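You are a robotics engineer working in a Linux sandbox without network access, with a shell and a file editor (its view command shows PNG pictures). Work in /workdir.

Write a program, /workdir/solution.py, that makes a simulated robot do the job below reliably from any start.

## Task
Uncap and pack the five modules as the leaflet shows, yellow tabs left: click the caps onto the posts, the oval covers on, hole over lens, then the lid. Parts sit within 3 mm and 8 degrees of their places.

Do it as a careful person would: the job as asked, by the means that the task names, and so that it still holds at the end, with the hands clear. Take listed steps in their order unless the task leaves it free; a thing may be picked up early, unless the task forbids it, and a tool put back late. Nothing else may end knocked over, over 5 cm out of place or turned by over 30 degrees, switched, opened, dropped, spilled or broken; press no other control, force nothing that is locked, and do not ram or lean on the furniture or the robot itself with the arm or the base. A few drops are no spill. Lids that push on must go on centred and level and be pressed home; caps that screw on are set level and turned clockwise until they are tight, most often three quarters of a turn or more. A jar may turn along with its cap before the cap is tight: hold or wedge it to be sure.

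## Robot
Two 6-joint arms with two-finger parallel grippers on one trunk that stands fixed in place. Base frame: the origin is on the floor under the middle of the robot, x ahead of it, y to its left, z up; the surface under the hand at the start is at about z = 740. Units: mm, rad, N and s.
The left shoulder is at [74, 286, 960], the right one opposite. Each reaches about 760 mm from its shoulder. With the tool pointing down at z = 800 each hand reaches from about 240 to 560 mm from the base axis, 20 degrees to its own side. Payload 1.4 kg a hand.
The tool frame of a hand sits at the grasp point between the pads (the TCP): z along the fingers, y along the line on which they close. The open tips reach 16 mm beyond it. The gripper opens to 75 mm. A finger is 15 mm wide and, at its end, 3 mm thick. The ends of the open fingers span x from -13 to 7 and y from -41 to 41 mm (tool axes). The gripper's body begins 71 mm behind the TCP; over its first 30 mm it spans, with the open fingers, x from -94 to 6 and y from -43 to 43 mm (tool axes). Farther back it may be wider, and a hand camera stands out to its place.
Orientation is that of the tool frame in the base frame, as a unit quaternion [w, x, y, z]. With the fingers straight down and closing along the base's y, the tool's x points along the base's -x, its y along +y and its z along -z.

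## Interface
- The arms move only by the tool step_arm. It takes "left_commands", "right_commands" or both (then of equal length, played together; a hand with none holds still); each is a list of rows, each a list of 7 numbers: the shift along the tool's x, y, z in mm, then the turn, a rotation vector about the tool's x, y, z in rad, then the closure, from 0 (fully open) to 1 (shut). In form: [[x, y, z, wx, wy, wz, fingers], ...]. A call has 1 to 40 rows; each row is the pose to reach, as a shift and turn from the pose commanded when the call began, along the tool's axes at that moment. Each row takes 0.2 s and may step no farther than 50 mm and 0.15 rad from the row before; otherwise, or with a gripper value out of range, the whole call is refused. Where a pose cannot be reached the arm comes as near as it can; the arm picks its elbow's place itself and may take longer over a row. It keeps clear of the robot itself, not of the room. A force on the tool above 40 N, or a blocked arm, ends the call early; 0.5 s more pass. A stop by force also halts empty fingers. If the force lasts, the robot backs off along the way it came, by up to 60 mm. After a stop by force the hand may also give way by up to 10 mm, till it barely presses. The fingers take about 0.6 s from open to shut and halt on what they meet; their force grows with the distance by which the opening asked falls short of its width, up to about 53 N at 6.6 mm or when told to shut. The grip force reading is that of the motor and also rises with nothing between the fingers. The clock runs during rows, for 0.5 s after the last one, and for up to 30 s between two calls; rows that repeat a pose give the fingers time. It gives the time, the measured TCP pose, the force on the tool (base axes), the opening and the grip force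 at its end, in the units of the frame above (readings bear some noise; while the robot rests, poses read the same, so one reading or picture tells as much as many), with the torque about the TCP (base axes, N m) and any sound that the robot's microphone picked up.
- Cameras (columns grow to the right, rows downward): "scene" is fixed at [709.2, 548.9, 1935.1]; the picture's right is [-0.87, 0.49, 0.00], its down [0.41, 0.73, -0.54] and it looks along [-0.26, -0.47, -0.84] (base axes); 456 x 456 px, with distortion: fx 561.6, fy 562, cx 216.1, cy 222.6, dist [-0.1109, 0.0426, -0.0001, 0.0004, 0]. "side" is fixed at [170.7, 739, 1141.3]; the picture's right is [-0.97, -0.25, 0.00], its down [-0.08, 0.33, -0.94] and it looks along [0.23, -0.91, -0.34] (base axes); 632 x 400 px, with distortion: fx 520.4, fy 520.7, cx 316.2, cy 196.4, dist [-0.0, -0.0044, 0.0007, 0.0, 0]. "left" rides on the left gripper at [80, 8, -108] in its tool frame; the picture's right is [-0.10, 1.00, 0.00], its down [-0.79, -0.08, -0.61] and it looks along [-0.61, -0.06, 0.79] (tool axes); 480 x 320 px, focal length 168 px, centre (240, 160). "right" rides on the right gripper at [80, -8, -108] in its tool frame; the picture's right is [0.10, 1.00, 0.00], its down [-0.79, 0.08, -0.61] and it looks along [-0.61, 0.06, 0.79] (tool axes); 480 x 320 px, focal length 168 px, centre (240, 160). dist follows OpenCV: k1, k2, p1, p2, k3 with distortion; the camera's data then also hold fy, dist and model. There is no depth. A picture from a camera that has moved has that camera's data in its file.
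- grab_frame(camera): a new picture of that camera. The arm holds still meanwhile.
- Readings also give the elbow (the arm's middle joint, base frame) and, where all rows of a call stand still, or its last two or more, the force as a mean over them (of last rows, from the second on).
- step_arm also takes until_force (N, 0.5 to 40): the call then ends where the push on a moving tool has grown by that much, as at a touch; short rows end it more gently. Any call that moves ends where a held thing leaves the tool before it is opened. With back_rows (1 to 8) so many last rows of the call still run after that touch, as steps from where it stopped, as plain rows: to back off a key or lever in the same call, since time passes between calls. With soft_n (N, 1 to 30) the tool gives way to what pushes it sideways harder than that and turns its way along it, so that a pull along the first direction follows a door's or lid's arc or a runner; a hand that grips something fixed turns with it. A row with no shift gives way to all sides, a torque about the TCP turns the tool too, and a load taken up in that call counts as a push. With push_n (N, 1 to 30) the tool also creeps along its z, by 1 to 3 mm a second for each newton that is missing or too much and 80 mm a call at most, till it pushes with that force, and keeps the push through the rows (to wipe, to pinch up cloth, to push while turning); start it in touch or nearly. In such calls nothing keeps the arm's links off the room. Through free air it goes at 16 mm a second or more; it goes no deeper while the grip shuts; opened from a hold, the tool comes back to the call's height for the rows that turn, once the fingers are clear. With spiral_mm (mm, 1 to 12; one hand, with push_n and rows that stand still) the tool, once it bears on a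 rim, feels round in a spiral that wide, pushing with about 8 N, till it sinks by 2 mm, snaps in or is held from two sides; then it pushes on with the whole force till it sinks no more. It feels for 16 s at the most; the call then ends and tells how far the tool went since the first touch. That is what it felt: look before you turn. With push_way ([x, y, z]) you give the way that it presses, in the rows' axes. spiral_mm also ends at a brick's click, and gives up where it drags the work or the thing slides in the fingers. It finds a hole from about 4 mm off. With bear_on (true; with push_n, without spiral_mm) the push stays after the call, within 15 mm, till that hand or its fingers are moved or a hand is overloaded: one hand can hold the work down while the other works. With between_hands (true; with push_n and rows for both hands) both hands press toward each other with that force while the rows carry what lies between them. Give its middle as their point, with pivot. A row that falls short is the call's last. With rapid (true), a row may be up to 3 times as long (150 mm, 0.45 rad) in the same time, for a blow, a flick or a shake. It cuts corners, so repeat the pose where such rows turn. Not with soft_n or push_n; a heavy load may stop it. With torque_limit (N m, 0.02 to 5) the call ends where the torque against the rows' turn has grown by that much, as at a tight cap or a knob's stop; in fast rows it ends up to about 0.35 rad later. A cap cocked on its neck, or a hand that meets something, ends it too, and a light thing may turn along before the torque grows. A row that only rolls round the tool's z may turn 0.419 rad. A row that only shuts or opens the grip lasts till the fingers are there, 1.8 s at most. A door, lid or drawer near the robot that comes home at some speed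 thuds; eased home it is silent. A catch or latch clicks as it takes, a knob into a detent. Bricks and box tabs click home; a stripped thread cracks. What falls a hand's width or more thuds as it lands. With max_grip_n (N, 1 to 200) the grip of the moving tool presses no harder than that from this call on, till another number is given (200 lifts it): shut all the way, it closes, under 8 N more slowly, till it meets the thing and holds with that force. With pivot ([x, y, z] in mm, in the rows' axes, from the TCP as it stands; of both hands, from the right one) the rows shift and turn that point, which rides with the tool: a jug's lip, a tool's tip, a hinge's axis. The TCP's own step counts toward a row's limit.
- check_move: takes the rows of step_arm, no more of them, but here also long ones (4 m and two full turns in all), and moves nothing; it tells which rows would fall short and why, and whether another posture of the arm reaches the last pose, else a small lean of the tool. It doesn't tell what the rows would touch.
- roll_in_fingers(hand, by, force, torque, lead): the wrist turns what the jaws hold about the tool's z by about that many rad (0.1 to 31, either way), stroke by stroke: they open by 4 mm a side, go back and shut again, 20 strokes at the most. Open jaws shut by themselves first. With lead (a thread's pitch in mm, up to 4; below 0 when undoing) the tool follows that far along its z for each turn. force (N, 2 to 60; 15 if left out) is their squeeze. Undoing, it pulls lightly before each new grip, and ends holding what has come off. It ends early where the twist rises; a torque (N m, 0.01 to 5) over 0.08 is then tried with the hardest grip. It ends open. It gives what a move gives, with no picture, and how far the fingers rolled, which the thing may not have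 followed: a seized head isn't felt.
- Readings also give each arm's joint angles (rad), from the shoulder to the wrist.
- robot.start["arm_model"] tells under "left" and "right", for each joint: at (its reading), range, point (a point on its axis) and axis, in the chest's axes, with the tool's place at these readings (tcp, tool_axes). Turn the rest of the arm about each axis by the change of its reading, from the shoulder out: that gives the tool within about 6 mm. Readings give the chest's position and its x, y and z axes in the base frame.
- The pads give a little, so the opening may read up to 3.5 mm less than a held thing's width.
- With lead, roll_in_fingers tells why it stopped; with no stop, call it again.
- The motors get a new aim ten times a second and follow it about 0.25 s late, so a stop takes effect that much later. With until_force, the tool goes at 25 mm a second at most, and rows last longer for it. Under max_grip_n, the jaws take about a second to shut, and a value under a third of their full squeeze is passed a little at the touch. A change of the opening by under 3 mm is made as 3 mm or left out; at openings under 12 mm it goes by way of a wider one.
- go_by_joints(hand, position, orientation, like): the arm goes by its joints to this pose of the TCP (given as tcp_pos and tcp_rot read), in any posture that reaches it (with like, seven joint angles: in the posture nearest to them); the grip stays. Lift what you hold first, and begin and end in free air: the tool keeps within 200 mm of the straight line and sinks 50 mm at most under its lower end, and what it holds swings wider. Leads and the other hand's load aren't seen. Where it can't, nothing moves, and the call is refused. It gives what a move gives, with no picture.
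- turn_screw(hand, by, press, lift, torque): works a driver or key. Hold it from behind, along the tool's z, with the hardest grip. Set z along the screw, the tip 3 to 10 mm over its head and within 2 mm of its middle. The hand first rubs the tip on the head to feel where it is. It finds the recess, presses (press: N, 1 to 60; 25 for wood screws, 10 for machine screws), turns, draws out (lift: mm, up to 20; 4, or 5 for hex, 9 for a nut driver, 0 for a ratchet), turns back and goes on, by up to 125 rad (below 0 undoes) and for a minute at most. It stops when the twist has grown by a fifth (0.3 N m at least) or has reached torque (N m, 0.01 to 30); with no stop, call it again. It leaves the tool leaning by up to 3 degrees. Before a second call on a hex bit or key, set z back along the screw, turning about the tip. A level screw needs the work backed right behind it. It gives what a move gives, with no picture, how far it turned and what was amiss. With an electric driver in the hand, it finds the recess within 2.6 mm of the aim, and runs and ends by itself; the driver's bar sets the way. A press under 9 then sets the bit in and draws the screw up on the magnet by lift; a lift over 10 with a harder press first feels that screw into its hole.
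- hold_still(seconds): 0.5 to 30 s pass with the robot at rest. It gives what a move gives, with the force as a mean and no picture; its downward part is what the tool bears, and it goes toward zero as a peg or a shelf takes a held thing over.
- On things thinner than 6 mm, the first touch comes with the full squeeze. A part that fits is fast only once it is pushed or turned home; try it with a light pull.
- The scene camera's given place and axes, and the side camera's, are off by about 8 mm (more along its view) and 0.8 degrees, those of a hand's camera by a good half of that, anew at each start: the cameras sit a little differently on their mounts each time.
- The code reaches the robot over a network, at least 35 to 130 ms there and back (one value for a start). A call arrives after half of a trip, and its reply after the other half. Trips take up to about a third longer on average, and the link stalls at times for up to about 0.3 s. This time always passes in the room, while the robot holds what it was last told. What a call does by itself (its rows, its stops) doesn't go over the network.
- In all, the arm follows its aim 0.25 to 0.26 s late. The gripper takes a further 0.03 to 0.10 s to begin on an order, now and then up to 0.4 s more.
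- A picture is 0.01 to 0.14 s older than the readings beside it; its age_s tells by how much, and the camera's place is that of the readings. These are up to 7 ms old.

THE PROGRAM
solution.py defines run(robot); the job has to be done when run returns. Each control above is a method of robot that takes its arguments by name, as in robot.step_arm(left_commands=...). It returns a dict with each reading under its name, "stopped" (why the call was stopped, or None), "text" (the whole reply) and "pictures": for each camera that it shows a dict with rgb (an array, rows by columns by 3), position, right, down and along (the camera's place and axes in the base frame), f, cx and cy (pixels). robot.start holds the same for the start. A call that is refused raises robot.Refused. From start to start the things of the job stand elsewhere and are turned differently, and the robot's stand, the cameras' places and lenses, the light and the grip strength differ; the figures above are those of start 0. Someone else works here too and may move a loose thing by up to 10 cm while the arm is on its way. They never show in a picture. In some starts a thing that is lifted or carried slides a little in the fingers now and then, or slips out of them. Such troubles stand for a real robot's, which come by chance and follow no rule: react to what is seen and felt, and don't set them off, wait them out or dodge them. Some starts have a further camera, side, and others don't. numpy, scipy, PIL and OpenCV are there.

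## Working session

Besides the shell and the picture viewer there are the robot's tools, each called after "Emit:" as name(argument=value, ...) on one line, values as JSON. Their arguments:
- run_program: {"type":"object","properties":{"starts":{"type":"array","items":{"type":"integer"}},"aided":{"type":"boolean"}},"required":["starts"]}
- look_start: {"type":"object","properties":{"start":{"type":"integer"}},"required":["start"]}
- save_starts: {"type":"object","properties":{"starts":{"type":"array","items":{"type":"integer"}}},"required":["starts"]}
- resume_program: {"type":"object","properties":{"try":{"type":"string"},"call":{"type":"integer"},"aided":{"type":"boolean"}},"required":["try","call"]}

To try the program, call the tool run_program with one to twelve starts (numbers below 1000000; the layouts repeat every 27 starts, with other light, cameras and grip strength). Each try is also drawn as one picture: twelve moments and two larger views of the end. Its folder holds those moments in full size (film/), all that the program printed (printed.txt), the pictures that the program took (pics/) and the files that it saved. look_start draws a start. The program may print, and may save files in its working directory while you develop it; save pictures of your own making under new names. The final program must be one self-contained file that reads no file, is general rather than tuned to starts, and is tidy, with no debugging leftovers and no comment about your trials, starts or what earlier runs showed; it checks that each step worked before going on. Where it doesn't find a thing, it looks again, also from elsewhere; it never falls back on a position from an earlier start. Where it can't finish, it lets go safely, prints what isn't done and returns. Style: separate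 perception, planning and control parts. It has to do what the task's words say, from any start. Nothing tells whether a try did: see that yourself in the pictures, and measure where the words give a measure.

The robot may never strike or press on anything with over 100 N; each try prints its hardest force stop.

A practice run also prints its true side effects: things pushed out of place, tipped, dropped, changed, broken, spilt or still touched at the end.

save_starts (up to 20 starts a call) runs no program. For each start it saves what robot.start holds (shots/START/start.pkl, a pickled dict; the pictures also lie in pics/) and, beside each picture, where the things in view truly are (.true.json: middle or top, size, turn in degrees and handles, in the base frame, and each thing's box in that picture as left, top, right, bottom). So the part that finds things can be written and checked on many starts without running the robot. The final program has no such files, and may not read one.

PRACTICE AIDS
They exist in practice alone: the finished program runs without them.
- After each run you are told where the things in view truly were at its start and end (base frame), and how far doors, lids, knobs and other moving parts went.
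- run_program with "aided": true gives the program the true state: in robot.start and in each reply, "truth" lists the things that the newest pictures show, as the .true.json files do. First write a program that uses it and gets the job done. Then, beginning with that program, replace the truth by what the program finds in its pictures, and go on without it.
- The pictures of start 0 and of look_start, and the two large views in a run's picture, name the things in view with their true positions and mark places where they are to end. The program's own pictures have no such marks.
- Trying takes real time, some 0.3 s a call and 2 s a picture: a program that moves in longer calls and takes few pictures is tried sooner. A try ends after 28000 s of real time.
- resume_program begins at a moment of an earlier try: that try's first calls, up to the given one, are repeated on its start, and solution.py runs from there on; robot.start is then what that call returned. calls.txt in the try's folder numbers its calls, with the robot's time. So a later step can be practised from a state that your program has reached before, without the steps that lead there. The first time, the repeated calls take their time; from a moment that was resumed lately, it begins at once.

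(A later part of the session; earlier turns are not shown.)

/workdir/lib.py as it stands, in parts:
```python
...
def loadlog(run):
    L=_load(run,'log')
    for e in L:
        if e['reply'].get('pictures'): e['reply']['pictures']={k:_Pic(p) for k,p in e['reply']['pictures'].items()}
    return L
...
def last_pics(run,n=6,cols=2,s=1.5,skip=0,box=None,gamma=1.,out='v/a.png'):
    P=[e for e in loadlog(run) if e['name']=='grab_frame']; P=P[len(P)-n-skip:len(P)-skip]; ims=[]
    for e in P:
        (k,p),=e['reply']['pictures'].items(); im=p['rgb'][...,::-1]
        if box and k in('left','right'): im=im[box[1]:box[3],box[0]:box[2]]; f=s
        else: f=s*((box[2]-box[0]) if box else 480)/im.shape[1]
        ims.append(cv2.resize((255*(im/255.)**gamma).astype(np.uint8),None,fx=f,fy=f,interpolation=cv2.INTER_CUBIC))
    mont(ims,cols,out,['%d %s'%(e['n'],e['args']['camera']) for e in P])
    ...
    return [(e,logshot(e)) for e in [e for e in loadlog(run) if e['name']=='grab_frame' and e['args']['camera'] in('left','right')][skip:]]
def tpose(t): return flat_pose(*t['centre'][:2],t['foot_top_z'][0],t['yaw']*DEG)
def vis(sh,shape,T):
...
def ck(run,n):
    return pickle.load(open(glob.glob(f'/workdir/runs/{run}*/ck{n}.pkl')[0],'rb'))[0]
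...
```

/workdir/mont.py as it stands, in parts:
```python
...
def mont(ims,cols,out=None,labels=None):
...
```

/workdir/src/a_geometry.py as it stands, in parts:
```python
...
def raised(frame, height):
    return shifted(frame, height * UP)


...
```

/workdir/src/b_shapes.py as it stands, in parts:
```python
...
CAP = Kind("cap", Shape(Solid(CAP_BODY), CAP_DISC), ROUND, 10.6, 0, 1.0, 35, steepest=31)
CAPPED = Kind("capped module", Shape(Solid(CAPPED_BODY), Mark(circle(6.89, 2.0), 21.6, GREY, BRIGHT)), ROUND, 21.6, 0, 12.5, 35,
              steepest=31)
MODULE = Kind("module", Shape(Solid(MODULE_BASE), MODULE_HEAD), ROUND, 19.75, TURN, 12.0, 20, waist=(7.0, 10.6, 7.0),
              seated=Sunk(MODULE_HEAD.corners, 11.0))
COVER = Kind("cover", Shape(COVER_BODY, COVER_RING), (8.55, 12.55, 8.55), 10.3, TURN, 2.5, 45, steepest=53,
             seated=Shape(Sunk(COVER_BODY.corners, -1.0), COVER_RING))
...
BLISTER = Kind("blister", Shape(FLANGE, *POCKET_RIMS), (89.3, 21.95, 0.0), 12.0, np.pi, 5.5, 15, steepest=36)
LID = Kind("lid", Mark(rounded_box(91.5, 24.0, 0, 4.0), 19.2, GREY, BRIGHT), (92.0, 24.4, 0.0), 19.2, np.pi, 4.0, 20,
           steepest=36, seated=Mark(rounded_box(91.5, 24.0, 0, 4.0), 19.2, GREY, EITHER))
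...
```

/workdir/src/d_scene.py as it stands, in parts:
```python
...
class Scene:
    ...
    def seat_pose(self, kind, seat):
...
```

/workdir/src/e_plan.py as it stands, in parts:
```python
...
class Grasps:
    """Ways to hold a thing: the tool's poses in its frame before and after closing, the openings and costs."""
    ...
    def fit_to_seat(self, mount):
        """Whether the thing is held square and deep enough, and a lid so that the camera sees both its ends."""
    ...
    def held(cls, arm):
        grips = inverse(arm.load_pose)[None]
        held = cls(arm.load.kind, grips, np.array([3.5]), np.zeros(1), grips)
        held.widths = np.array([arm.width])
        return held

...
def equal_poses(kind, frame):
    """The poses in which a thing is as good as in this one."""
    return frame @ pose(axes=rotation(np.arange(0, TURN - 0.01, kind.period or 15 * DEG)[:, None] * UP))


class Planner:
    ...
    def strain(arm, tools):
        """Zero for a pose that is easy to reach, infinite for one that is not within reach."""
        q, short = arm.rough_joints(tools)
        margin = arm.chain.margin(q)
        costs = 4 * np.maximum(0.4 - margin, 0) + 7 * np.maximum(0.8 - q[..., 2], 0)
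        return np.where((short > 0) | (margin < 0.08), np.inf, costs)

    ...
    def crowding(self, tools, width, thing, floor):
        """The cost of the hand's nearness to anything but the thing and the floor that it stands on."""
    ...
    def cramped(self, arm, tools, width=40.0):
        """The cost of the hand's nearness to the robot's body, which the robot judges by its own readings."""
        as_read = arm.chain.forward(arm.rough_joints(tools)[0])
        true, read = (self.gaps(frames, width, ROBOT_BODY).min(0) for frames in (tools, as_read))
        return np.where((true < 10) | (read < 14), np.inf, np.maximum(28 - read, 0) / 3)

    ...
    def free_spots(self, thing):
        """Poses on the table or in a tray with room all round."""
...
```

Emit:
run_program(starts=[300,303], aided=true)

```text
start 300: the program ran to its end; ended at 298 s after 115 calls; force stops 0; side effects: strip blister is still touched; picture: runs/063_start300/film.png
truly, at the start (base frame, mm): blister strip middle [239.0, -15.0, 746.0], turned 120.0 degrees; sample module middle [375.0, 360.0, 758.0], turned -58.0 degrees; sample module middle [365.0, 255.0, 758.0], turned -153.0 degrees; sample module middle [310.0, 311.0, 758.0], turned 17.0 degrees; sample module middle [253.0, 366.0, 758.0], turned -113.0 degrees; sample module middle [243.0, 260.0, 758.0], turned 67.0 degrees; round transport cap middle [375.0, 360.0, 765.0], turned -58.0 degrees; oval face cover middle [410.0, -260.0, 753.0], turned -169.0 degrees; round transport cap middle [365.0, 255.0, 765.0], turned -153.0 degrees; oval face cover middle [402.0, -346.0, 753.0], turned 55.0 degrees; round transport cap middle [310.0, 311.0, 765.0], turned 17.0 degrees; oval face cover middle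 [471.0, -319.0, 753.0], turned 167.0 degrees; round transport cap middle [253.0, 366.0, 765.0], turned -113.0 degrees; oval face cover middle [305.0, -333.0, 745.0], turned 123.0 degrees; round transport cap middle [243.0, 260.0, 765.0], turned 67.0 degrees; oval face cover middle [460.0, -477.0, 745.0], turned 21.0 degrees
truly, at the end (base frame, mm): blister strip middle [238.0, -16.0, 794.0], turned 119.0 degrees; sample module middle [375.0, 360.0, 758.0], turned -58.0 degrees; sample module middle [365.0, 255.0, 758.0], turned -153.0 degrees; sample module middle [310.0, 311.0, 758.0], turned 17.0 degrees; sample module middle [253.0, 366.0, 758.0], turned -113.0 degrees; sample module middle [243.0, 260.0, 758.0], turned 67.0 degrees; round transport cap middle [375.0, 360.0, 765.0], turned -58.0 degrees; oval face cover middle [410.0, -260.0, 753.0], turned -169.0 degrees; round transport cap middle [365.0, 255.0, 765.0], turned -153.0 degrees; oval face cover middle [402.0, -346.0, 753.0], turned 55.0 degrees; round transport cap middle [310.0, 311.0, 765.0], turned 17.0 degrees; oval face cover middle [471.0, -319.0, 753.0], turned 167.0 degrees; round transport cap middle [253.0, 366.0, 765.0], turned -113.0 degrees; oval face cover middle [305.0, -333.0, 745.0], turned 123.0 degrees; round transport cap middle [243.0, 260.0, 765.0], turned 67.0 degrees; oval face cover middle [460.0, -477.0, 745.0], turned 21.0 degrees
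EXC    ~~~~~~~~~~~~~~~~~~~~^^^^^
  File "solution.py", line 1667, in parking
    raise Trouble(f"there is no room to set the {thing.kind.name} down")
sol.Trouble: there is no room to set the blister down

start 303: the program ran to its end; ended at 341 s after 165 calls; force stops 0; side effects: none; picture: runs/063_start303/film.png
truly, at the start (base frame, mm): blister strip middle [308.0, -359.0, 746.0], turned -97.0 degrees; sample module middle [437.0, 296.0, 758.0], turned -65.0 degrees; sample module middle [414.0, 194.0, 758.0], turned -160.0 degrees; sample module middle [367.0, 255.0, 758.0], turned 10.0 degrees; sample module middle [317.0, 317.0, 758.0], turned -120.0 degrees; sample module middle [294.0, 213.0, 758.0], turned 60.0 degrees; round transport cap middle [437.0, 296.0, 765.0], turned -65.0 degrees; oval face cover middle [547.0, -251.0, 745.0], turned 74.0 degrees; round transport cap middle [414.0, 194.0, 765.0], turned -160.0 degrees; oval face cover middle [567.0, -168.0, 745.0], turned 174.0 degrees; round transport cap middle [367.0, 255.0, 765.0], turned 10.0 degrees; oval face cover middle [553.0, -327.0, 745.0], turned 79.0 degrees; round transport cap middle [317.0, 317.0, 765.0], turned -120.0 degrees; oval face cover middle [394.0, -364.0, 753.0], turned -136.0 degrees; round transport cap middle [294.0, 213.0, 765.0], turned 60.0 degrees; oval face cover middle [640.0, -329.0, 745.0], turned 10.0 degrees
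truly, at the end (base frame, mm): blister strip middle [345.0, -71.0, 756.0], turned -90.0 degrees; sample module middle [437.0, 296.0, 758.0], turned -65.0 degrees; sample module middle [414.0, 194.0, 758.0], turned -160.0 degrees; sample module middle [367.0, 255.0, 758.0], turned 10.0 degrees; sample module middle [317.0, 317.0, 758.0], turned -120.0 degrees; sample module middle [294.0, 213.0, 758.0], turned 60.0 degrees; round transport cap middle [437.0, 296.0, 765.0], turned -65.0 degrees; oval face cover middle [547.0, -251.0, 745.0], turned 74.0 degrees; round transport cap middle [414.0, 194.0, 765.0], turned -160.0 degrees; oval face cover middle [567.0, -168.0, 745.0], turned 174.0 degrees; round transport cap middle [367.0, 255.0, 765.0], turned 10.0 degrees; oval face cover middle [553.0, -327.0, 745.0], turned 79.0 degrees; round transport cap middle [317.0, 317.0, 765.0], turned -120.0 degrees; oval face cover middle [394.0, -364.0, 753.0], turned -136.0 degrees; round transport cap middle [294.0, 213.0, 765.0], turned 60.0 degrees; oval face cover middle [640.0, -329.0, 745.0], turned 10.0 degrees
Not done: 5 caps on the posts, 5 modules in the pockets, 5 covers on the modules, the lid on the blister
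calls 163 cpu 58
EXC nner.side_views(arm, lid.level @ job.planner.press(lid).grasp.grips, behind=True)[:3]:
                                            ^^^^^^^^^
AttributeError: 'NoneType' object has no attribute 'level'
```

```bash
cd /workdir; cut -c1-200 runs/063_start300/dev.txt | tail -70; echo; cut -c1-200 runs/063_start303/dev.txt | tail -40
```

```text
    99 survey cover [ 460.8 -478.4  740.1] yaw 23 err [ 0.8 -1.4  0.2] yaw 1.6 front 0.06
checkpoint 99 cpu 57
  plan blister right cost 1.2 final True lean 8 askew 0 open 55.9 [344.95 -20.02 750.  ]
    plate 162 0.94 [ 0.12  0.29 -0.12]
    102 recognise blister [239.1 -14.8 740.1] yaw 120 err [0.2 0.2 0.1] yaw -0.4 
    plate 144 0.89 [-0.12  0.11 -0.22]
    104 sight blister [239.3 -14.7 739.7] yaw 120 err [ 0.3  0.3 -0.3] yaw -0.4 
    plate 129 0.87 [-0.07 -0.08 -0.3 ]
    106 sight blister [239.3 -14.6 739.6] yaw 120 err [ 0.3  0.4 -0.4] yaw -0.4 
    hovering [0.25 1.01 7.99]
    arrived [-1.19 -0.66 -1.18] [-0.7  0.5  1.7]
    settled [0.28 0.39 0.89]
    closed 43.5 expected 47.4
    plate 145 0.87 [ 0.07  0.11 -0.16]
    in hand False 0.84 [-0.04 -0.12 -0.09] [-0.15  0.1   0.7 ]
    113 held blister [240.  -14.  761.6] yaw 119 err [-0.1  1.  -0.4] yaw 0.1 
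  deliver blister 0 cost inf False
TROUBLE there is no room to set the blister down
checkpoint 113 cpu 67

TROUBLE there is no room to set the blister down
checkpoint 114 cpu 70

TROUBLE there is no room to set the blister down
checkpoint 115 cpu 74

TROUBLE there is no room to set the blister down
checkpoint 115 cpu 78

TROUBLE there is no room to set the blister down
checkpoint 115 cpu 82

Traceback (most recent call last):
  File "solution.py", line 3232, in only
    try: job.advance(kind); checkpoint(job)
         ~~~~~~~~~~~^^^^^^
  File "solution.py", line 3089, in advance
    (self.clear_away if strays and thing.kind not in TOPPLED else self.handling(thing.kind))(thing)
    ~~~~~~~~~~~~~~~~~~~~~~~~~~~~~~~~~~~~~~~~~~~~~~~~~~~~~~~~~~~~~~~~~~~~~~~~~~~~~~~~~~~~~~~~^^^^^^^
  File "solution.py", line 2928, in bring
    self.deliver(self.take(thing, lambda thing: self.planner.carry(thing, self.scene.seat_pose(thing.kind, seat))), seat)
    ~~~~~~~~~~~~^^^^^^^^^^^^^^^^^^^^^^^^^^^^^^^^^^^^^^^^^^^^^^^^^^^^^^^^^^^^^^^^^^^^^^^^^^^^^^^^^^^^^^^^^^^^^^^^^^^^^^^^^
  File "solution.py", line 2939, in deliver
    self.set_down(arm, self.planner.parking(arm) if plan.goal is None else plan.goal)
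                       ~~~~~~~~~~~~~~~~~~~~^^^^^
  File "solution.py", line 1667, in parking
    raise Trouble(f"there is no room to set the {thing.kind.name} down")
sol.Trouble: there is no room to set the blister down

During handling of the above exception, another exception occurred:

Traceback (most recent call last):
  File "solution.py", line 3235, in guarded
    try: f()
         ~^^
  File "solution.py", line 3243, in body
    if 270 <= start < 540: only(job, BLISTER, 3); only(job, LID, 1)
                           ~~~~^^^^^^^^^^^^^^^^^
  File "solution.py", line 3233, in only
    except Trouble as t: n -= 1; job.recover(t)
                                 ~~~~~~~~~~~^^^
  File "solution.py", line 3114, in recover
    raise trouble
  File "solution.py", line 3109, in recover
    self.set_down(arm, self.planner.parking(arm))
                       ~~~~~~~~~~~~~~~~~~~~^^^^^
  File "solution.py", line 1667, in parking
    raise Trouble(f"there is no room to set the {thing.kind.name} down")
sol.Trouble: there is no room to set the blister down


    push 10 [-1.8 -0.6 15.8] [338.69 -68.73 792.1 ] 0.0
    push 15 [-1.7  0.1 18.9] [338.36 -68.28 791.16] 0.0
    push 19 [-1.  -1.5 22.2] [337.37 -67.1  789.59] 0.0
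checkpoint 128 cpu 57
    push 3 [-1.5  2.   4.8] [342.49 -69.2  790.  ] 0.0
    push 6 [0.1 0.5 9. ] [344.65 -69.59 789.46] 0.0
    push 3 [-0.5  2.4  7.5] [345.67 -71.8  788.88] 0.0
    push 6 [-1.8  3.7  7.2] [346.22 -75.26 789.19] 0.0
    push 7 [-1.7  0.6  6.8] [346.76 -74.25 787.87] 0.0
    push 14 [-2.1 -4.4  8.8] [346.93 -71.87 786.98] 0.0
    push 4 [-2.3 -2.1  7.8] [346.99 -71.93 786.94] 0.0
    push 8 [ 0.9 -1.2  9.2] [348.12 -73.37 787.02] 0.0
    push 4 [ 0.7 -0.3 11.8] [348.18 -73.44 786.85] 0.0
    push 7 [-0.7 -0.6 15.8] [348.02 -73.26 786.45] 0.0
    push 10 [-0.1 -0.9 20.3] [347.96 -73.18 785.76] 0.0
    push 13 [-0.1 -0.8 21.8] [347.62 -72.8  785.05] 0.0
checkpoint 145 cpu 58
    push 3 [ 1.2 -1.2  7.1] [344.5  -69.51 788.63] 0.0
    push 6 [1.3 0.2 9.7] [344.09 -69.4  788.11] 0.0
    push 3 [ 3.  -2.8 11.3] [343.57 -68.32 787.85] 0.0
    push 6 [-0.8 -1.8 10.8] [343.76 -66.67 787.37] 0.0
    push 7 [ 3.4 -2.5 12.4] [343.93 -68.85 786.58] 0.0
    push 14 [-1.3  8.2  9.2] [343.41 -72.69 787.45] 0.0
    push 4 [1.4 3.1 9.7] [343.31 -72.57 787.34] 0.0
    push 8 [ 1.9 -2.1  9.8] [343.17 -70.99 787.09] 0.0
    push 4 [ 3.  -2.8 13.5] [342.8  -70.57 786.69] 0.0
    push 7 [ 3.4 -3.8 17.8] [342.51 -70.24 786.38] 0.0
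    push 10 [ 1.7 -1.1 19.8] [342.44 -70.15 786.11] 0.0
    push 13 [ 1.2 -0.7 21.3] [341.59 -69.14 784.96] 0.0
TROUBLE the lid does not click home
checkpoint 162 cpu 58
Traceback (most recent call last):
  File "solution.py", line 3235, in guarded
    try: f()
         ~^^
  File "solution.py", line 3251, in body
    for tool in job.planner.side_views(arm, lid.level @ job.planner.press(lid).grasp.grips, behind=True)[:3]:
                                            ^^^^^^^^^
AttributeError: 'NoneType' object has no attribute 'level'
```

View /workdir/runs/063_start300/film.png

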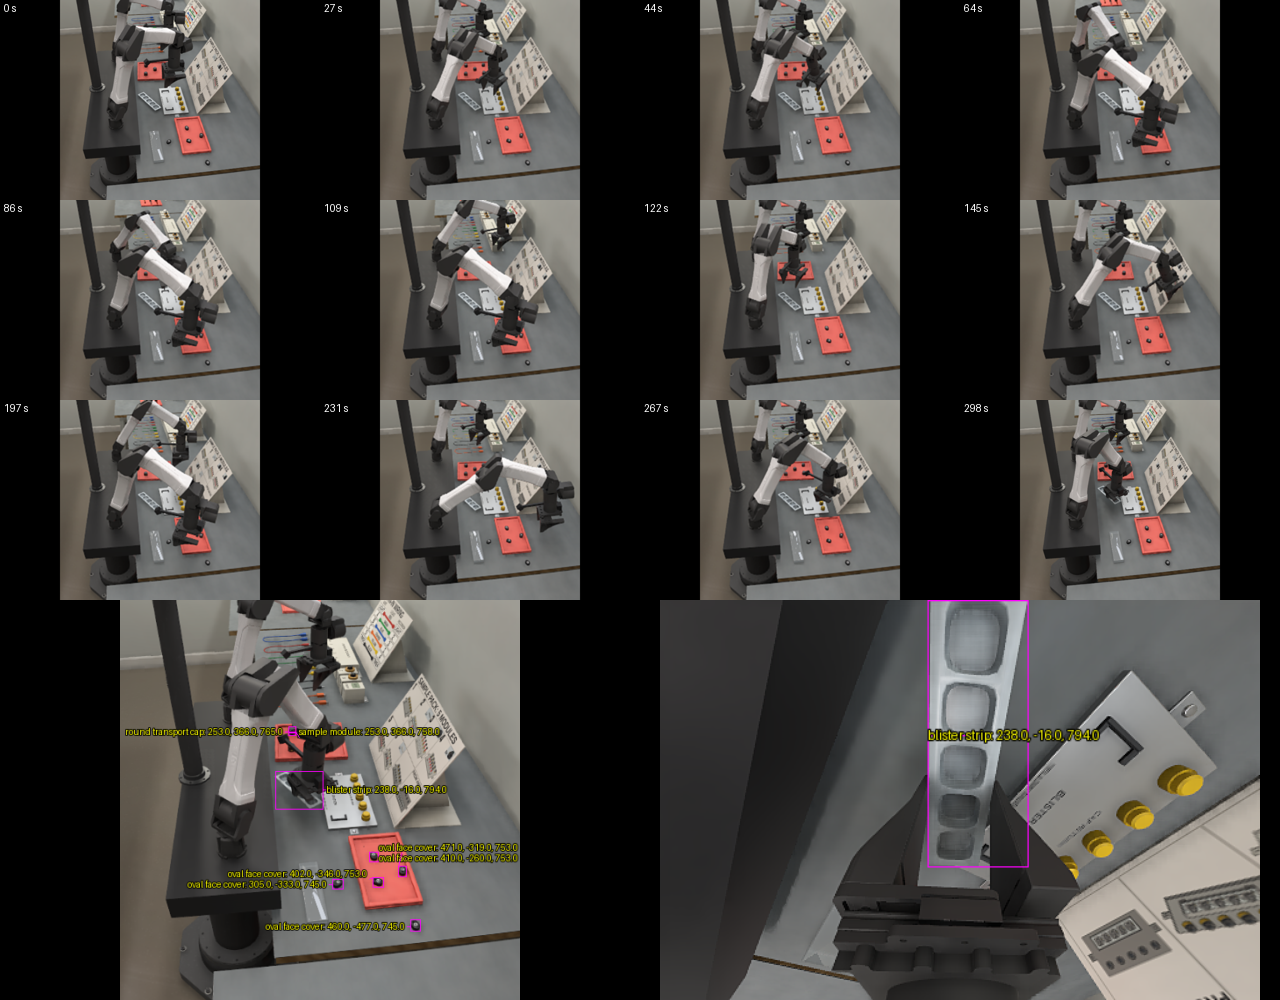

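```bash
cd /workdir; sed -n 100,356p src/e_plan.py
```

```text
        if kind in TOPPLED:
            return cls.across(kind, tight)
        leans = np.arange(-22.5 * DEG if kind.long else 0, kind.steepest, 7.5 * DEG)
        yaws, offsets = ([0, np.pi], span(75, 15)) if kind.long else (np.arange(24) * 15 * DEG, [0])
        gaps = [6.0, 3.5] if not tight else [5.0] if kind is LID else [3.0, 1.5]
        raises = [0, 2.5] if tight and kind is COVER else [0]
        sways = np.array([-11, -6, 6, 11]) * DEG if tight and kind is LID else [0]
        yaw, lean, along, gap, up, sway = grid(yaws, leans, offsets, gaps, raises, sways).T
        grips = np.array([top_grasp(*values) for values in zip(yaw, lean, 0 * up, along)])
        grips = pose(np.outer(kind.low + up + 25 * np.abs(sway), UP), rotation(np.outer(sway, [1, 0, 0]))) @ grips
        askew, slant = np.abs(kind.askew(grips)) / (45 * DEG), (lean / (45 * DEG)) ** 2
        twist = np.where(askew > 1.5, 2.0, (2.5 + 3 * slant) * askew ** 2)      # a thing that turns may roll off the pads
        costs = 1.5 * slant + 0.3 * (lean < 0) + (along / 50) ** 2 + twist + 0.2 * (6 - gap) + 0.3 * up + 200 * sway ** 2
        return cls(kind, grips, gap, costs)[(askew < 1.01) | (askew > 1.99)]

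    @classmethod
    def across(cls, kind, tight):
        """Grasps of a toppled thing; the farther it can then be tipped back, the better."""
        yaws, gaps, raises = (np.arange(4) * np.pi / 2, [4.0, 2.0], [0, 6]) if tight else ([0, np.pi], [8.0], [0])
        yaw, lean, gap, up = grid(yaws, np.arange(-22.5, 46, 7.5) * DEG, gaps, raises).T
        grips = np.array([top_grasp(*values) for values in zip(yaw, lean, kind.low + up)])
        return cls(kind, grips, gap, 0.2 * (8 - gap) + 0.4 * up + 0.1 * np.clip(65 - righting(grips) / DEG, 0, 30))

    @classmethod
    def held(cls, arm):
        grips = inverse(arm.load_pose)[None]
        held = cls(arm.load.kind, grips, np.array([3.5]), np.zeros(1), grips)
        held.widths = np.array([arm.width])
        return held

    @classmethod
    def on_top(cls, kind):
        """Poses in which the shut finger tips stand on the middle of the thing's top."""
        yaw, lean = grid(np.arange(24) * 15 * DEG, np.array([0, -10, 10, 20, 30]) * DEG).T
        axes = np.array([tool_axes(*values) for values in zip(yaw, lean)])
        tips = np.column_stack([7 * np.sign(lean), 0 * lean, 16 + 0 * lean])
        grips = pose(kind.height * UP - (axes @ tips[..., None])[..., 0], axes)
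        return cls(kind, grips, -kind.width(grips) / 2, 3 * np.abs(lean))

    @classmethod
    def facing(cls, kind, held):
        """Grasps from the far side of a thing that is held with this grip, the fingers crossed."""
        closing = np.arctan2(held[1, 1], held[0, 1])
        if held[2, 2] < 0:
            grips = [under_grasp(turn - closing, lean, 5.0) for turn, lean in grid([0, np.pi], [-30 * DEG, -20 * DEG])]
        else:
            grips = [top_grasp(turn + closing, lean * DEG, kind.low + 2) for turn, lean in grid([0, np.pi], [0, 15, 28])]
        grips = np.array(grips)
        return cls(kind, grips, np.full(len(grips), 10.0), 3 * (1 - np.abs(grips[:, 2, 2])) * (held[2, 2] > 0))


class Carry:
    """A plan to carry a thing: the arm, its grasp, and the pose in which the thing is set down."""

    def __init__(self, cost=np.inf, arm=None, grasp=None, goal=None, final=False):
        self.cost, self.arm, self.grasp, self.goal, self.final = cost, arm, grasp, goal, final


def equal_poses(kind, frame):
    """The poses in which a thing is as good as in this one."""
    return frame @ pose(axes=rotation(np.arange(0, TURN - 0.01, kind.period or 15 * DEG)[:, None] * UP))


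class Planner:
    def __init__(self, scene, arms):
        self.scene, self.arms = scene, arms

    def other(self, arm):
        return self.arms[arm is self.arms[0]]

    # ---- costs

    @staticmethod
    def strain(arm, tools):
        """Zero for a pose that is easy to reach, infinite for one that is not within reach."""
        q, short = arm.rough_joints(tools)
        margin = arm.chain.margin(q)
        costs = 4 * np.maximum(0.4 - margin, 0) + 7 * np.maximum(0.8 - q[..., 2], 0)
        return np.where((short > 0) | (margin < 0.08), np.inf, costs)

    @staticmethod
    def gaps(tools, width, blocks):
        """For each block and each pose, the distance between the hand and that block."""
        points = hand_points(tools, width)
        gaps = np.full((len(blocks), len(tools)), 99.0)
        for k, block in enumerate(blocks):
            near = block.distance(tools[:, :3, 3]) < 250
            gaps[k, near] = block.distance(points[near]).min(-1)
        return gaps

    def crowding(self, tools, width, thing, floor):
        """The cost of the hand's nearness to anything but the thing and the floor that it stands on."""
        higher = [block for block in self.scene.floors() if TABLE_Z + 2 * block.half[2] > floor + 3]
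        gaps = self.gaps(tools, width, self.scene.blocks([thing]) + higher)
        body = apply(tools, BODY_POINTS)
        headroom = np.min([block.distance(body).min(-1) for block in self.scene.blocks([thing]) + [TABLE]], axis=0)
        cost = (np.maximum(1 - gaps / 5, 0) ** 2).sum(0) * 2.5 + np.maximum(1 - headroom / 20, 0) ** 2 * 3
        return np.where((gaps.min(0) < -2) | (headroom < 4), np.inf, cost)

    def cramped(self, arm, tools, width=40.0):
        """The cost of the hand's nearness to the robot's body, which the robot judges by its own readings."""
        as_read = arm.chain.forward(arm.rough_joints(tools)[0])
        true, read = (self.gaps(frames, width, ROBOT_BODY).min(0) for frames in (tools, as_read))
        return np.where((true < 10) | (read < 14), np.inf, np.maximum(28 - read, 0) / 3)

    def take_costs(self, arm, thing, grasps):
        tools = thing.level @ grasps.grips
        costs = grasps.costs + np.maximum(self.strain(arm, tools), self.strain(arm, raised(tools, 45)))
        fair = np.isfinite(costs)
        costs[fair] += self.crowding(tools[fair], grasps.openings[fair], thing, thing.place[2])
        if self.scene.pocketed(thing):
            gaps = self.gaps(tools, grasps.openings, [self.scene.pocket_walls(thing.place)])[0]
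            costs += np.where(gaps < -1, np.inf, 2 * np.maximum(1.5 - gaps, 0))
        fair = np.isfinite(costs)
        costs[fair] += np.maximum(*(self.cramped(arm, raised(tools[fair], up), grasps.openings[fair]) for up in (0, 25)))
        return costs

    def put_costs(self, arm, thing, grasps, goals):
        """For each grasp, the cost of setting the thing down in the best of the goals, and that goal."""
        tools = goals @ grasps.holds[:, None]
        entering = raised(goals @ (hook(thing.kind, grasps.holds) @ grasps.holds)[:, None], 10)
        costs = np.max([self.strain(arm, frames) for frames in (tools, entering, raised(tools, 45))], axis=0)
        if thing.kind is COVER:     # it has to be aimed very finely, which a stretched elbow does badly
            costs += 5 * np.maximum(1.3 - arm.rough_joints(entering)[0][..., 2], 0)
        beyond = costs > np.sort(costs, axis=1)[:, [min(len(goals) - 1, 7)]]
        fair = np.isfinite(costs) & ~beyond
        widths = np.broadcast_to(grasps.widths[:, None] + 7, costs.shape)
        costs[fair] += self.crowding(tools[fair], widths[fair], thing, goals[0, 2, 3])
        costs[fair] += self.cramped(arm, tools[fair])
        costs[beyond | ~grasps.fit_to_seat(arm.mount)[:, None]] = np.inf
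        return costs.min(1), goals[costs.argmin(1)]

    # ---- carrying

    def free_spots(self, thing):
        """Poses on the table or in a tray with room all round."""
        half_x, half_y, _ = thing.kind.size
        yaws = np.arange(0, thing.kind.period or 0.01, 15 * DEG) if thing.kind.long else [0]
        spots = step_pose(grid(np.arange(275, 540, 20.0), span(400, 20), [TABLE_Z + 9], [0], [0], yaws))
        outline = apply(spots, stack(rounded_box(half_x, half_y, 0, 8.0), [(0, 0)])[0])
        room = np.min([block.distance(outline * [1, 1, 0] + [0, 0, z]).min(-1) for z in (TABLE_Z + 3, TABLE_Z + 10)
                       for block in self.scene.blocks([thing]) + self.scene.floors()[-1:]], axis=0)
        free = (room > 16) & (outline[..., 0].min(-1) > 235) & self.scene.on_bench(outline, 40).all(-1)
        spots = spots[free]
        spots[:, 2, 3] = [self.scene.floor_at(place) for place in spots[:, :3, 3]]
        return spots, 0.5 * np.maximum(1 - room[free] / 32, 0)

    def takings(self, thing):
        """The arms that can take the thing, or the one that has it, with their grasps and costs."""
        for arm in self.arms:
            if arm.load is thing:
                return [(arm, Grasps.held(arm), np.zeros(1))]
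        options = []
        for grasps in (Grasps.of(thing.kind), Grasps.of(thing.kind, tight=True)):
            for arm in (arm for arm in self.arms if arm.load is None):
                costs = self.take_costs(arm, thing, grasps)
                if np.isfinite(costs).any():
                    options.append((arm, grasps[np.isfinite(costs)], costs[np.isfinite(costs)]))
            if any(costs.min() < 3 for _, _, costs in options):
                break
        return options

    def lift(self, thing):
        """The easiest way to pick the thing up."""
        return min((Carry(costs.min(), arm, grasps[costs.argmin()]) for arm, grasps, costs in self.takings(thing)),
                   key=lambda plan: plan.cost, default=Carry())

    def direct(self, thing, seat, takings):
        best = Carry()
        for arm, grasps, costs in takings:
            more, goals = self.put_costs(arm, thing, grasps, equal_poses(thing.kind, seat))
            k = (costs + more).argmin()
            if costs[k] + more[k] < best.cost:
                best = Carry(costs[k] + more[k], arm, grasps[k], goals[k], True)
        return best

    def relay(self, thing, seat, takings):
        """Set the thing down on a free spot near its seat, from where it is easy to bring there, or to stand up."""
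        spots, narrow = self.free_spots(thing)
        chosen = np.argsort(narrow + np.linalg.norm(spots[:, :3, 3] - seat[:3, 3], axis=1) / 400)[:60]
        turns = np.array([0, np.pi]) if thing.kind.long else np.arange(0, TURN, 20 * DEG)
        frames = (spots[chosen, None] @ pose(axes=rotation(turns[:, None] * UP))).reshape(-1, 4, 4)
        grasps, onward = Grasps.of(thing.kind), np.full(len(frames), np.inf)
        grasps, goals = grasps[grasps.gaps > 5], equal_poses(thing.kind, seat)
        for arm in self.arms:
            costs = grasps.costs + (0 if thing.kind in TOPPLED else self.put_costs(arm, thing, grasps, goals)[0])
            good = np.argsort(costs)[:24]
            onward = np.minimum(onward, (costs[good] + self.strain(arm, frames[:, None] @ grasps.grips[good])).min(1))
        onward += np.repeat(narrow[chosen] + np.arange(len(chosen)) / 200, len(turns))
        best = Carry()
        for arm, grasps, costs in takings:
            good = np.argsort(costs)[:24]
            total = onward[:, None] + costs[good] + self.strain(arm, frames[:, None] @ grasps.holds[good])
            spot, k = np.unravel_index(np.argsort(total, axis=None)[:200], total.shape)
            tools = frames[spot] @ grasps.holds[good[k]]
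            total = total[spot, k] + self.crowding(tools, grasps.widths[good[k]] + 7, thing, TABLE_Z) + self.cramped(arm, tools)
            n = total.argmin()
            if total[n] < best.cost:
                best = Carry(total[n], arm, grasps[good[k[n]]], frames[spot[n]])
        return best

    def carry(self, thing, seat):
        """The next leg of the thing's way to its seat."""
        takings = self.takings(thing)
        plan = self.direct(thing, seat, takings)
        if plan.cost > 4.0:
            detour = self.relay(thing, seat, takings)
            plan = detour if detour.cost + 2.5 < plan.cost else plan
        return plan

    def parking(self, arm, tipped=0.0):
        """The nearest free spot on which the arm can set its load down, level or tipped back by this angle."""
        thing, grasps = arm.load, Grasps.held(arm)
        spots, narrow = self.free_spots(thing)
        turns = np.array([0, np.pi]) if thing.kind.long else np.arange(0, TURN, 20 * DEG)
        tilt = pose(axes=rotation([0, -tipped, 0]))
        tilt = raised(tilt, -apply(tilt, thing.kind.shape.corners)[:, 2].min()) if tipped else tilt
        frames = (spots[:, None] @ pose(axes=rotation(turns[:, None] * UP)) @ tilt).reshape(-1, 4, 4)
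        tools = frames @ grasps.holds[0]
        way = np.linalg.norm((tools - arm.tool)[:, :3] @ [50, 0, 0, 1], axis=1)
        costs = np.repeat(narrow, len(turns)) + self.strain(arm, tools) + way / 200
        good = np.argsort(costs)[:100]
        costs = costs[good] + self.crowding(tools[good], grasps.widths[0] + 7, thing, TABLE_Z) + self.cramped(arm, tools[good])
        if not np.isfinite(costs).any():
            raise Trouble(f"there is no room to set the {thing.kind.name} down")
        return frames[good[costs.argmin()]]

    def touch_spot(self, arm, goal):
        """A bare place on or before the plate, where the load can be stood for a moment, or None."""
        places = apply(self.scene.plate, grid([-37.0, -135.0], span(100, 11.25), [0]))
        frames = pose([[*place[:2], self.scene.floor_at(place)] for place in places], goal[:3, :3])
        tools, blocks = frames @ inverse(arm.load_pose), self.scene.blocks([arm.load])
        outline = apply(frames, stack(rounded_box(*arm.load.kind.size, 4.0), [(0, 2)])[0])
        room = np.min([block.distance(outline).min(-1) for block in blocks + self.scene.floors()[:-1]], axis=0)
        costs = self.strain(arm, tools) + self.crowding(tools, arm.width, arm.load, TABLE_Z + PLATE_TOP)
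        costs += np.maximum(1 - room / 8, 0) + np.linalg.norm((frames - goal)[:, :3, 3], axis=1) / 100
        costs += np.where(room < 2.5, np.inf, self.cramped(arm, tools))
        return frames[costs.argmin()] if costs.min() < 6 else None

    def over_tray(self, arm):
        """Up to three different tool poses that hold the lid before the red of a tray, the best first."""
        steps = step_pose(grid(span(80, 20), span(80, 20), [38], [0], [0], np.arange(0, TURN, 15 * DEG)))
        costs, tools = [np.zeros(0)], [np.zeros((0, 4, 4))]
        for frame, half in self.scene.trays:
            tools.append(frame @ steps @ inverse(arm.load_pose))
            eye, corners = (tools[-1] @ arm.mount)[:, None, :3, 3], apply(frame @ steps, grid([-92, 92], [-25, 25], [19]))
            behind = eye + (corners - eye) * (eye[..., 2:] - TABLE_Z - TRAY_FLOOR) / (eye - corners)[..., 2:]
            outside = np.maximum(Block(frame, *half, 80).distance(behind + 32 * UP) + 32, 0)
            costs.append((outside * (100 / np.linalg.norm(corners - eye, axis=2)) ** 3).sum(1) / 10)
        costs, tools, chosen = np.concatenate(costs), np.concatenate(tools), []
        costs += self.strain(arm, tools) + self.cramped(arm, tools) + np.linalg.norm((tools - arm.tool)[:, :3, 0], axis=1) / 4
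        costs[self.gaps(tools, arm.width, self.scene.blocks([arm.load])).min(0) < 10] = np.inf
        while len(chosen) < 3 and np.isfinite(costs).any():
            chosen.append(tools[costs.argmin()])
            costs[np.linalg.norm((tools - chosen[-1])[:, :3, 0], axis=1) < 0.4] = np.inf
        return chosen
```

```bash
cd /workdir; grep -n "plan lid" -A32 runs/063_start303/dev.txt | cut -c1-170; grep -n "def ck" -A12 lib.py; sed -n 60,139p src/h_job.py
```

```text
70:  plan lid right cost 7.0 final True lean 23 askew 0 open 58.5 [344.46 -69.2  755.49]
71-    95 recognise lid [ 225.7 -367.9  740. ] yaw 86  
72-    97 sight lid [ 226.4 -367.5  740.2] yaw 86  
73-    99 sight lid [ 226.7 -367.3  740.1] yaw 86  
74-    hovering [-0.1  -0.15 16.61]
75-    arrived [ 0.22 -0.29 -0.02] [-0.9  1.3  2.4]
76-    settled [ 0.22 -0.29 -0.02]
77-    closed 49.5 expected 49.3
78-    in hand False 0.64 [1.17 0.57 1.15] [ 0.79 -0.97  0.69]
79-    103 held lid [ 225.  -366.5  760.9] yaw 87  
80-  deliver lid 0 cost 0.0 True
81-    gauge -3.5 0.255 0.154 0.40
82-    gauged [-3.57  0.13 -0.51 -1.69 -0.5  -0.59]
83-    plate 152 0.84 [ 0.13 -0.4  -0.06]
84-    hovers [-0.24 -0.27  8.68 -0.01 -0.12  0.09]
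85-checkpoint 114 cpu 57
86-checkpoint 116 cpu 57
87-    push 6 [ 1.  -2.6 11.4] [338.89 -69.21 792.93] 0.0
88-    push 10 [-1.8 -0.6 15.8] [338.69 -68.73 792.1 ] 0.0
89-    push 15 [-1.7  0.1 18.9] [338.36 -68.28 791.16] 0.0
90-    push 19 [-1.  -1.5 22.2] [337.37 -67.1  789.59] 0.0
91-checkpoint 128 cpu 57
92-    push 3 [-1.5  2.   4.8] [342.49 -69.2  790.  ] 0.0
93-    push 6 [0.1 0.5 9. ] [344.65 -69.59 789.46] 0.0
94-    push 3 [-0.5  2.4  7.5] [345.67 -71.8  788.88] 0.0
95-    push 6 [-1.8  3.7  7.2] [346.22 -75.26 789.19] 0.0
96-    push 7 [-1.7  0.6  6.8] [346.76 -74.25 787.87] 0.0
97-    push 14 [-2.1 -4.4  8.8] [346.93 -71.87 786.98] 0.0
98-    push 4 [-2.3 -2.1  7.8] [346.99 -71.93 786.94] 0.0
99-    push 8 [ 0.9 -1.2  9.2] [348.12 -73.37 787.02] 0.0
100-    push 4 [ 0.7 -0.3 11.8] [348.18 -73.44 786.85] 0.0
101-    push 7 [-0.7 -0.6 15.8] [348.02 -73.26 786.45] 0.0
102-    push 10 [-0.1 -0.9 20.3] [347.96 -73.18 785.76] 0.0
89:def ck(run,n):
90-    return pickle.load(open(glob.glob(f'/workdir/runs/{run}*/ck{n}.pkl')[0],'rb'))[0]
91-def dbg(*a): print(*a)
92-def show(*a): pass
93-def checkpoint(*a,**k): pass
94-def tilt_of(frame): return np.arccos(np.clip(frame[2, 2], -1, 1))
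        return shots

    def look_around(self, place):
        """Shots of one place from several sides."""
        arm, shots = self.nearest_arm(place), []
        self.stand_by(self.planner.other(arm))
        arm.closure = 0.0
        target = np.array([max(place[0], 240), place[1], TABLE_Z])
        for turn, lean in ((0, 20), (45, 10), (-45, 10), (0, -5)):
            if any(self.view(arm, target, far, turn * DEG, lean * DEG, off * DEG) for far, off in ((220, 25), (270, 10))):
                shots.append(self.look(arm))
        return shots

    def seek(self, place):
        self.survey_due, self.disturbed, self.leads = True, True, self.leads + [place]

    def survey(self):
        """Look for what is missing: first where it was lost, then over the whole bench."""
        scene, self.survey_due, self.scene.strangers = self.scene, False, []
        for lead in self.leads[-2:] + [None] * 2:
            shots = self.sweep() if lead is None else self.look_around(lead)
            if not shots:
                continue
            if lead is None and len(scene.trays) < len(TRAY_SIZES):
                scene.find_trays(shots)
            scene.confirm(shots)
            for kind in (BLISTER, LID):
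                if kind in scene.missing():
                    scene.find_long(shots, kind, lead)
            if MODULE in scene.missing():
                scene.find_in_pockets(shots)
            kinds = [kind for kind in scene.missing() if kind in (SMALL_KINDS if self.disturbed else (CAPPED, COVER))]
            scene.find_small(shots, [posture for kind in kinds for posture in (kind.postures if self.disturbed else [kind])])
            for thing in scene.things: show(self, 'survey', thing) if thing.seat is None else 0  # DEV
            if not scene.missing():
                self.leads = []
                return

    # ---- seats

    def free_seats(self, kind):
        seats = [seat for seat in range(1 if kind.long else 5) if not self.scene.seated(kind, seat)]
        return [seat for seat in seats if kind is not COVER or self.scene.seated(MODULE, seat)]

    def unfastened(self, kind):
        return [thing for thing in self.scene.things if thing.kind is kind and thing.seat is not None and not thing.home]

    def best_seat(self, thing):
        """The free seat that is easiest to fill with this thing."""
        takings, seats = self.planner.takings(thing), self.free_seats(thing.kind)
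        costs = [min(self.planner.direct(thing, self.scene.seat_pose(thing.kind, seat), takings).cost, 9) for seat in seats]
        return seats[int(np.argmin(costs))]

    def bring(self, thing):
        """Take the thing and carry it to a seat, or to a free spot from where that is easier."""
        if thing.kind is MODULE and len(self.free_seats(MODULE)) == len(POCKETS):
            self.check_seat(self.right, self.scene.seated(BLISTER, 0))
        seat = self.best_seat(thing)
        self.deliver(self.take(thing, lambda thing: self.planner.carry(thing, self.scene.seat_pose(thing.kind, seat))), seat)

    def deliver(self, arm, seat):
        thing = arm.load
        plan = self.planner.carry(thing, self.scene.seat_pose(thing.kind, seat))
        dbg('  deliver', thing.kind.name, seat, 'cost %.1f' % plan.cost, plan.final)  # DEV
        if plan.final and thing.kind is LID:
            self.close_pack(arm, plan.goal)
        elif plan.final:
            self.seat(arm, seat, plan.goal)
        else:
            self.set_down(arm, self.planner.parking(arm) if plan.goal is None else plan.goal)

    def seat(self, arm, seat, goal):
        """Put the load into its seat, press it home and see that it is there."""
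        thing, kind, clicks = arm.load, arm.load.kind, self.link.clicks
        spot = self.planner.touch_spot(arm, goal) if kind is COVER else None
        if spot is not None:
            self.find_foot(arm, spot)
        self.work_in(arm, goal, self.scene.seated(MODULE, seat) if kind is COVER else None)
        if kind is COVER and self.link.clicks > clicks:
            self.centre(arm, goal)
```

```bash
cd /workdir; cat > x32.py <<'E'
from lib import *
import types,sys
m=types.ModuleType('sol'); sys.modules['sol']=m
for k,v in list(globals().items()):
    if isinstance(v,type): setattr(m,k,v)
m._kind=lambda name,k=0:[p for v in (CAP, CAPPED, MODULE, COVER, BLISTER, LID) for p in v.postures if p.name == name][k]
job=ck('063_start300',113); P=job.planner; arm=job.right; th=arm.load
print(arm.tool, arm.load_pose, arm.width)
for t in job.scene.things: print(t.kind.name,t.place,t.seat)
g=Grasps.held(arm); goals=equal_poses(th.kind,job.scene.seat_pose(BLISTER,0))
tools=goals@g.holds[0]
print('strain',P.strain(arm,tools),P.strain(arm,raised(tools,45)),'crowd',P.crowding(tools,50,th,750),'cramped',P.cramped(arm,tools),'fit',g.fit_to_seat(arm.mount))
print(len(P.free_spots(th)[0]))
E
python x32.py; sed -n 1,99p src/e_plan.py | grep -n "def fit_to_seat" -A22
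```

```text
[[ -0.47   0.88  -0.06 247.47]
 [  0.87   0.48   0.12 -27.86]
 [  0.13   0.01  -0.99 784.89]
 [  0.     0.     0.     1.  ]] [[ 0.99 -0.01  0.13 12.59]
 [-0.01 -1.   -0.   -0.12]
 [ 0.13  0.   -0.99 25.18]
 [ 0.    0.    0.    1.  ]] 43.5
blister [240.01 -13.97 761.57] None
lid [ 241.38 -356.32  739.1 ] None
cover [ 410.17 -260.75  749.71] None
cover [ 401.24 -346.66  749.93] None
cover [ 303.2  -332.31  742.23] None
cover [ 471.37 -318.06  749.95] None
capped module [365.52 254.69 747.18] None
capped module [310.38 310.2  746.79] None
capped module [253.95 365.76 746.82] None
capped module [375.42 359.59 747.94] None
cover [ 460.85 -478.41  740.08] None
strain [inf  0.] [ inf 0.06] crowd [0. 0.] cramped [0. 0.] fit [False]
2
85:    def fit_to_seat(self, mount):
86-        """Whether the thing is held square and deep enough, and a lid so that the camera sees both its ends."""
87-        kind, holds = self.kind, self.holds
88-        fit = (np.abs(kind.askew(self.grips)) < 6.5 * DEG) & (apply(holds, [TIP_CORNER])[:, 0, 2] < kind.height - 4.5)
89-        if kind.oval:
90-            fit &= self.widths < 2 * kind.waist[0] + 0.55
91-        if kind is LID:
92-            ends = apply(inverse(holds @ mount), grid([-92, 92], [0], [kind.height]))
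93-            fit &= (ends[..., 1] > -0.85 * ends[..., 2]).all(1) & (np.abs(holds[:, 0, 3]) < 45)
94-        return fit
95-
96-    @classmethod
97-    @functools.cache
98-    def of(cls, kind, tight=False):
99-        """Grasps from above. The tight ones open less, take a cover by its upper edge, or tilt away to the side."""
```

```bash
cd /workdir; cat > x33.py <<'E'
from lib import *
L=loadlog('063_start303'); ims=[]
for e in L[100:]:
    if e['name']=='grab_frame':
        (cam,p),=e['reply']['pictures'].items()
        print(e['n'],cam,[(t['centre'],t['tilt'],t['yaw'],t['foot_top_z']) for t in e['reply']['truth'] if 'lid' in t['name']])
        im=np.ascontiguousarray(p['rgb'][...,::-1]); im=cv2.resize(im,None,fx=1.3,fy=1.3); cv2.putText(im,str(e['n']),(5,20),0,.7,(0,255,255),2); ims.append(im)
mont(ims[-8:],2,'v/a.png')
E
python x33.py; sed -n 494,509p src/g_skills.py; grep -n "def gauge_lid" -A32 src/c_vision.py
```

```text
103 right []
105 right []
108 right []
110 right []
114 right []
121 left []
130 left []
147 left []
164 left []
165 right []
                return

    def hover(self, arm, goal, height):
        """Hold the lid exactly over its seat, where there is but a millimetre of play."""
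        self.travel(arm, self.holding(arm, goal, height + 32))
        self.look(arm)
        self.move(arm, self.holding(arm, goal, height + 1), 20)
        for _ in range(5):
            self.look(arm)
            if arm.settle(self.holding(arm, goal, height), 0.45, 8, (1, 1, 0.3, 20, 20, 70)):
                break
        self.feel_load(arm)
        self.carry_along()
        dbg('    hovers', pose_step(inverse(goal) @ arm.load.pose) / [1, 1, 1, DEG, DEG, DEG])  # DEV
        checkpoint(self, arm=arm.side, goal=goal)  # DEV

216:def gauge_lid(shot, expected):
217-    """The exact pose of a held lid that is seen against a red tray, or None if that is in doubt."""
218-    shifts = span(22, 0.5)
219-    frames = expected @ pose(np.outer(shifts, [1, 0, 0]))
220-    scores = sum(contrast(shot, shape, frames, blur=0.7, limit=0.15) for shape in (LID_LEDGE, LID_OVER_TRAY))
221-    scores += 0.6 * (ledge_evidence(shot, expected, shifts) * (np.abs(shifts[:, None] - shifts) <= 4)).max(1)
222-    best = scores.argmax()
223-    fit = fit_shape(shot, LID_OVER_TRAY, frames[best], [3, 0.3, 2, 0.01, 0.02, 0.015], reaches=(2, 1.5), faintest=2.5)
224-    dbg('    gauge', shifts[best], '%.3f %.3f %.2f' % (scores[best], scores[np.abs(shifts - shifts[best]) > 2].max(), fit.share))  # DEV
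225-    return fit.pose if scores[best] > scores[np.abs(shifts - shifts[best]) > 2].max() + 0.015 and fit.share > 0.3 else None
226-
227-
228-def find_mount(picture, tool):
229-    """The hand camera's true pose in the tool frame, from the outline of the open fingers."""
230-    nominal = inverse(tool) @ picture_pose(picture)
231-    shot = Shot(picture, np.eye(4))
232-    expected = inverse(nominal)
233-    fingers = Fingers(75.0)
234-    start = best_pose(shot, fingers, pose(grid(span(10, 2), span(10, 2), span(20, 4))) @ expected, blur=1.5)
235-    fit = fit_shape(shot, fingers, start, [6, 6, 6, 0.006, 0.006, 0.006], expected, (4, 3, 2, 1.5))
236-    return inverse(fit.pose), fit.share
237-
238-
239-def blobs(mask, smallest):
240-    count, _, stats, centres = cv2.connectedComponentsWithStats(mask.astype(np.uint8))
241-    return [(centres[k], stats[k, 4]) for k in range(1, count) if stats[k, 4] >= smallest]
242-
243-
244-def yellowness(rgb, dark=20):
245-    """How yellow these colours are; those darker than this count less, since grain tints them."""
246-    red, green, blue = np.moveaxis(rgb, -1, 0)
247-    return (np.minimum(red, 1.15 * green) - blue) / (red + dark)
248-
```

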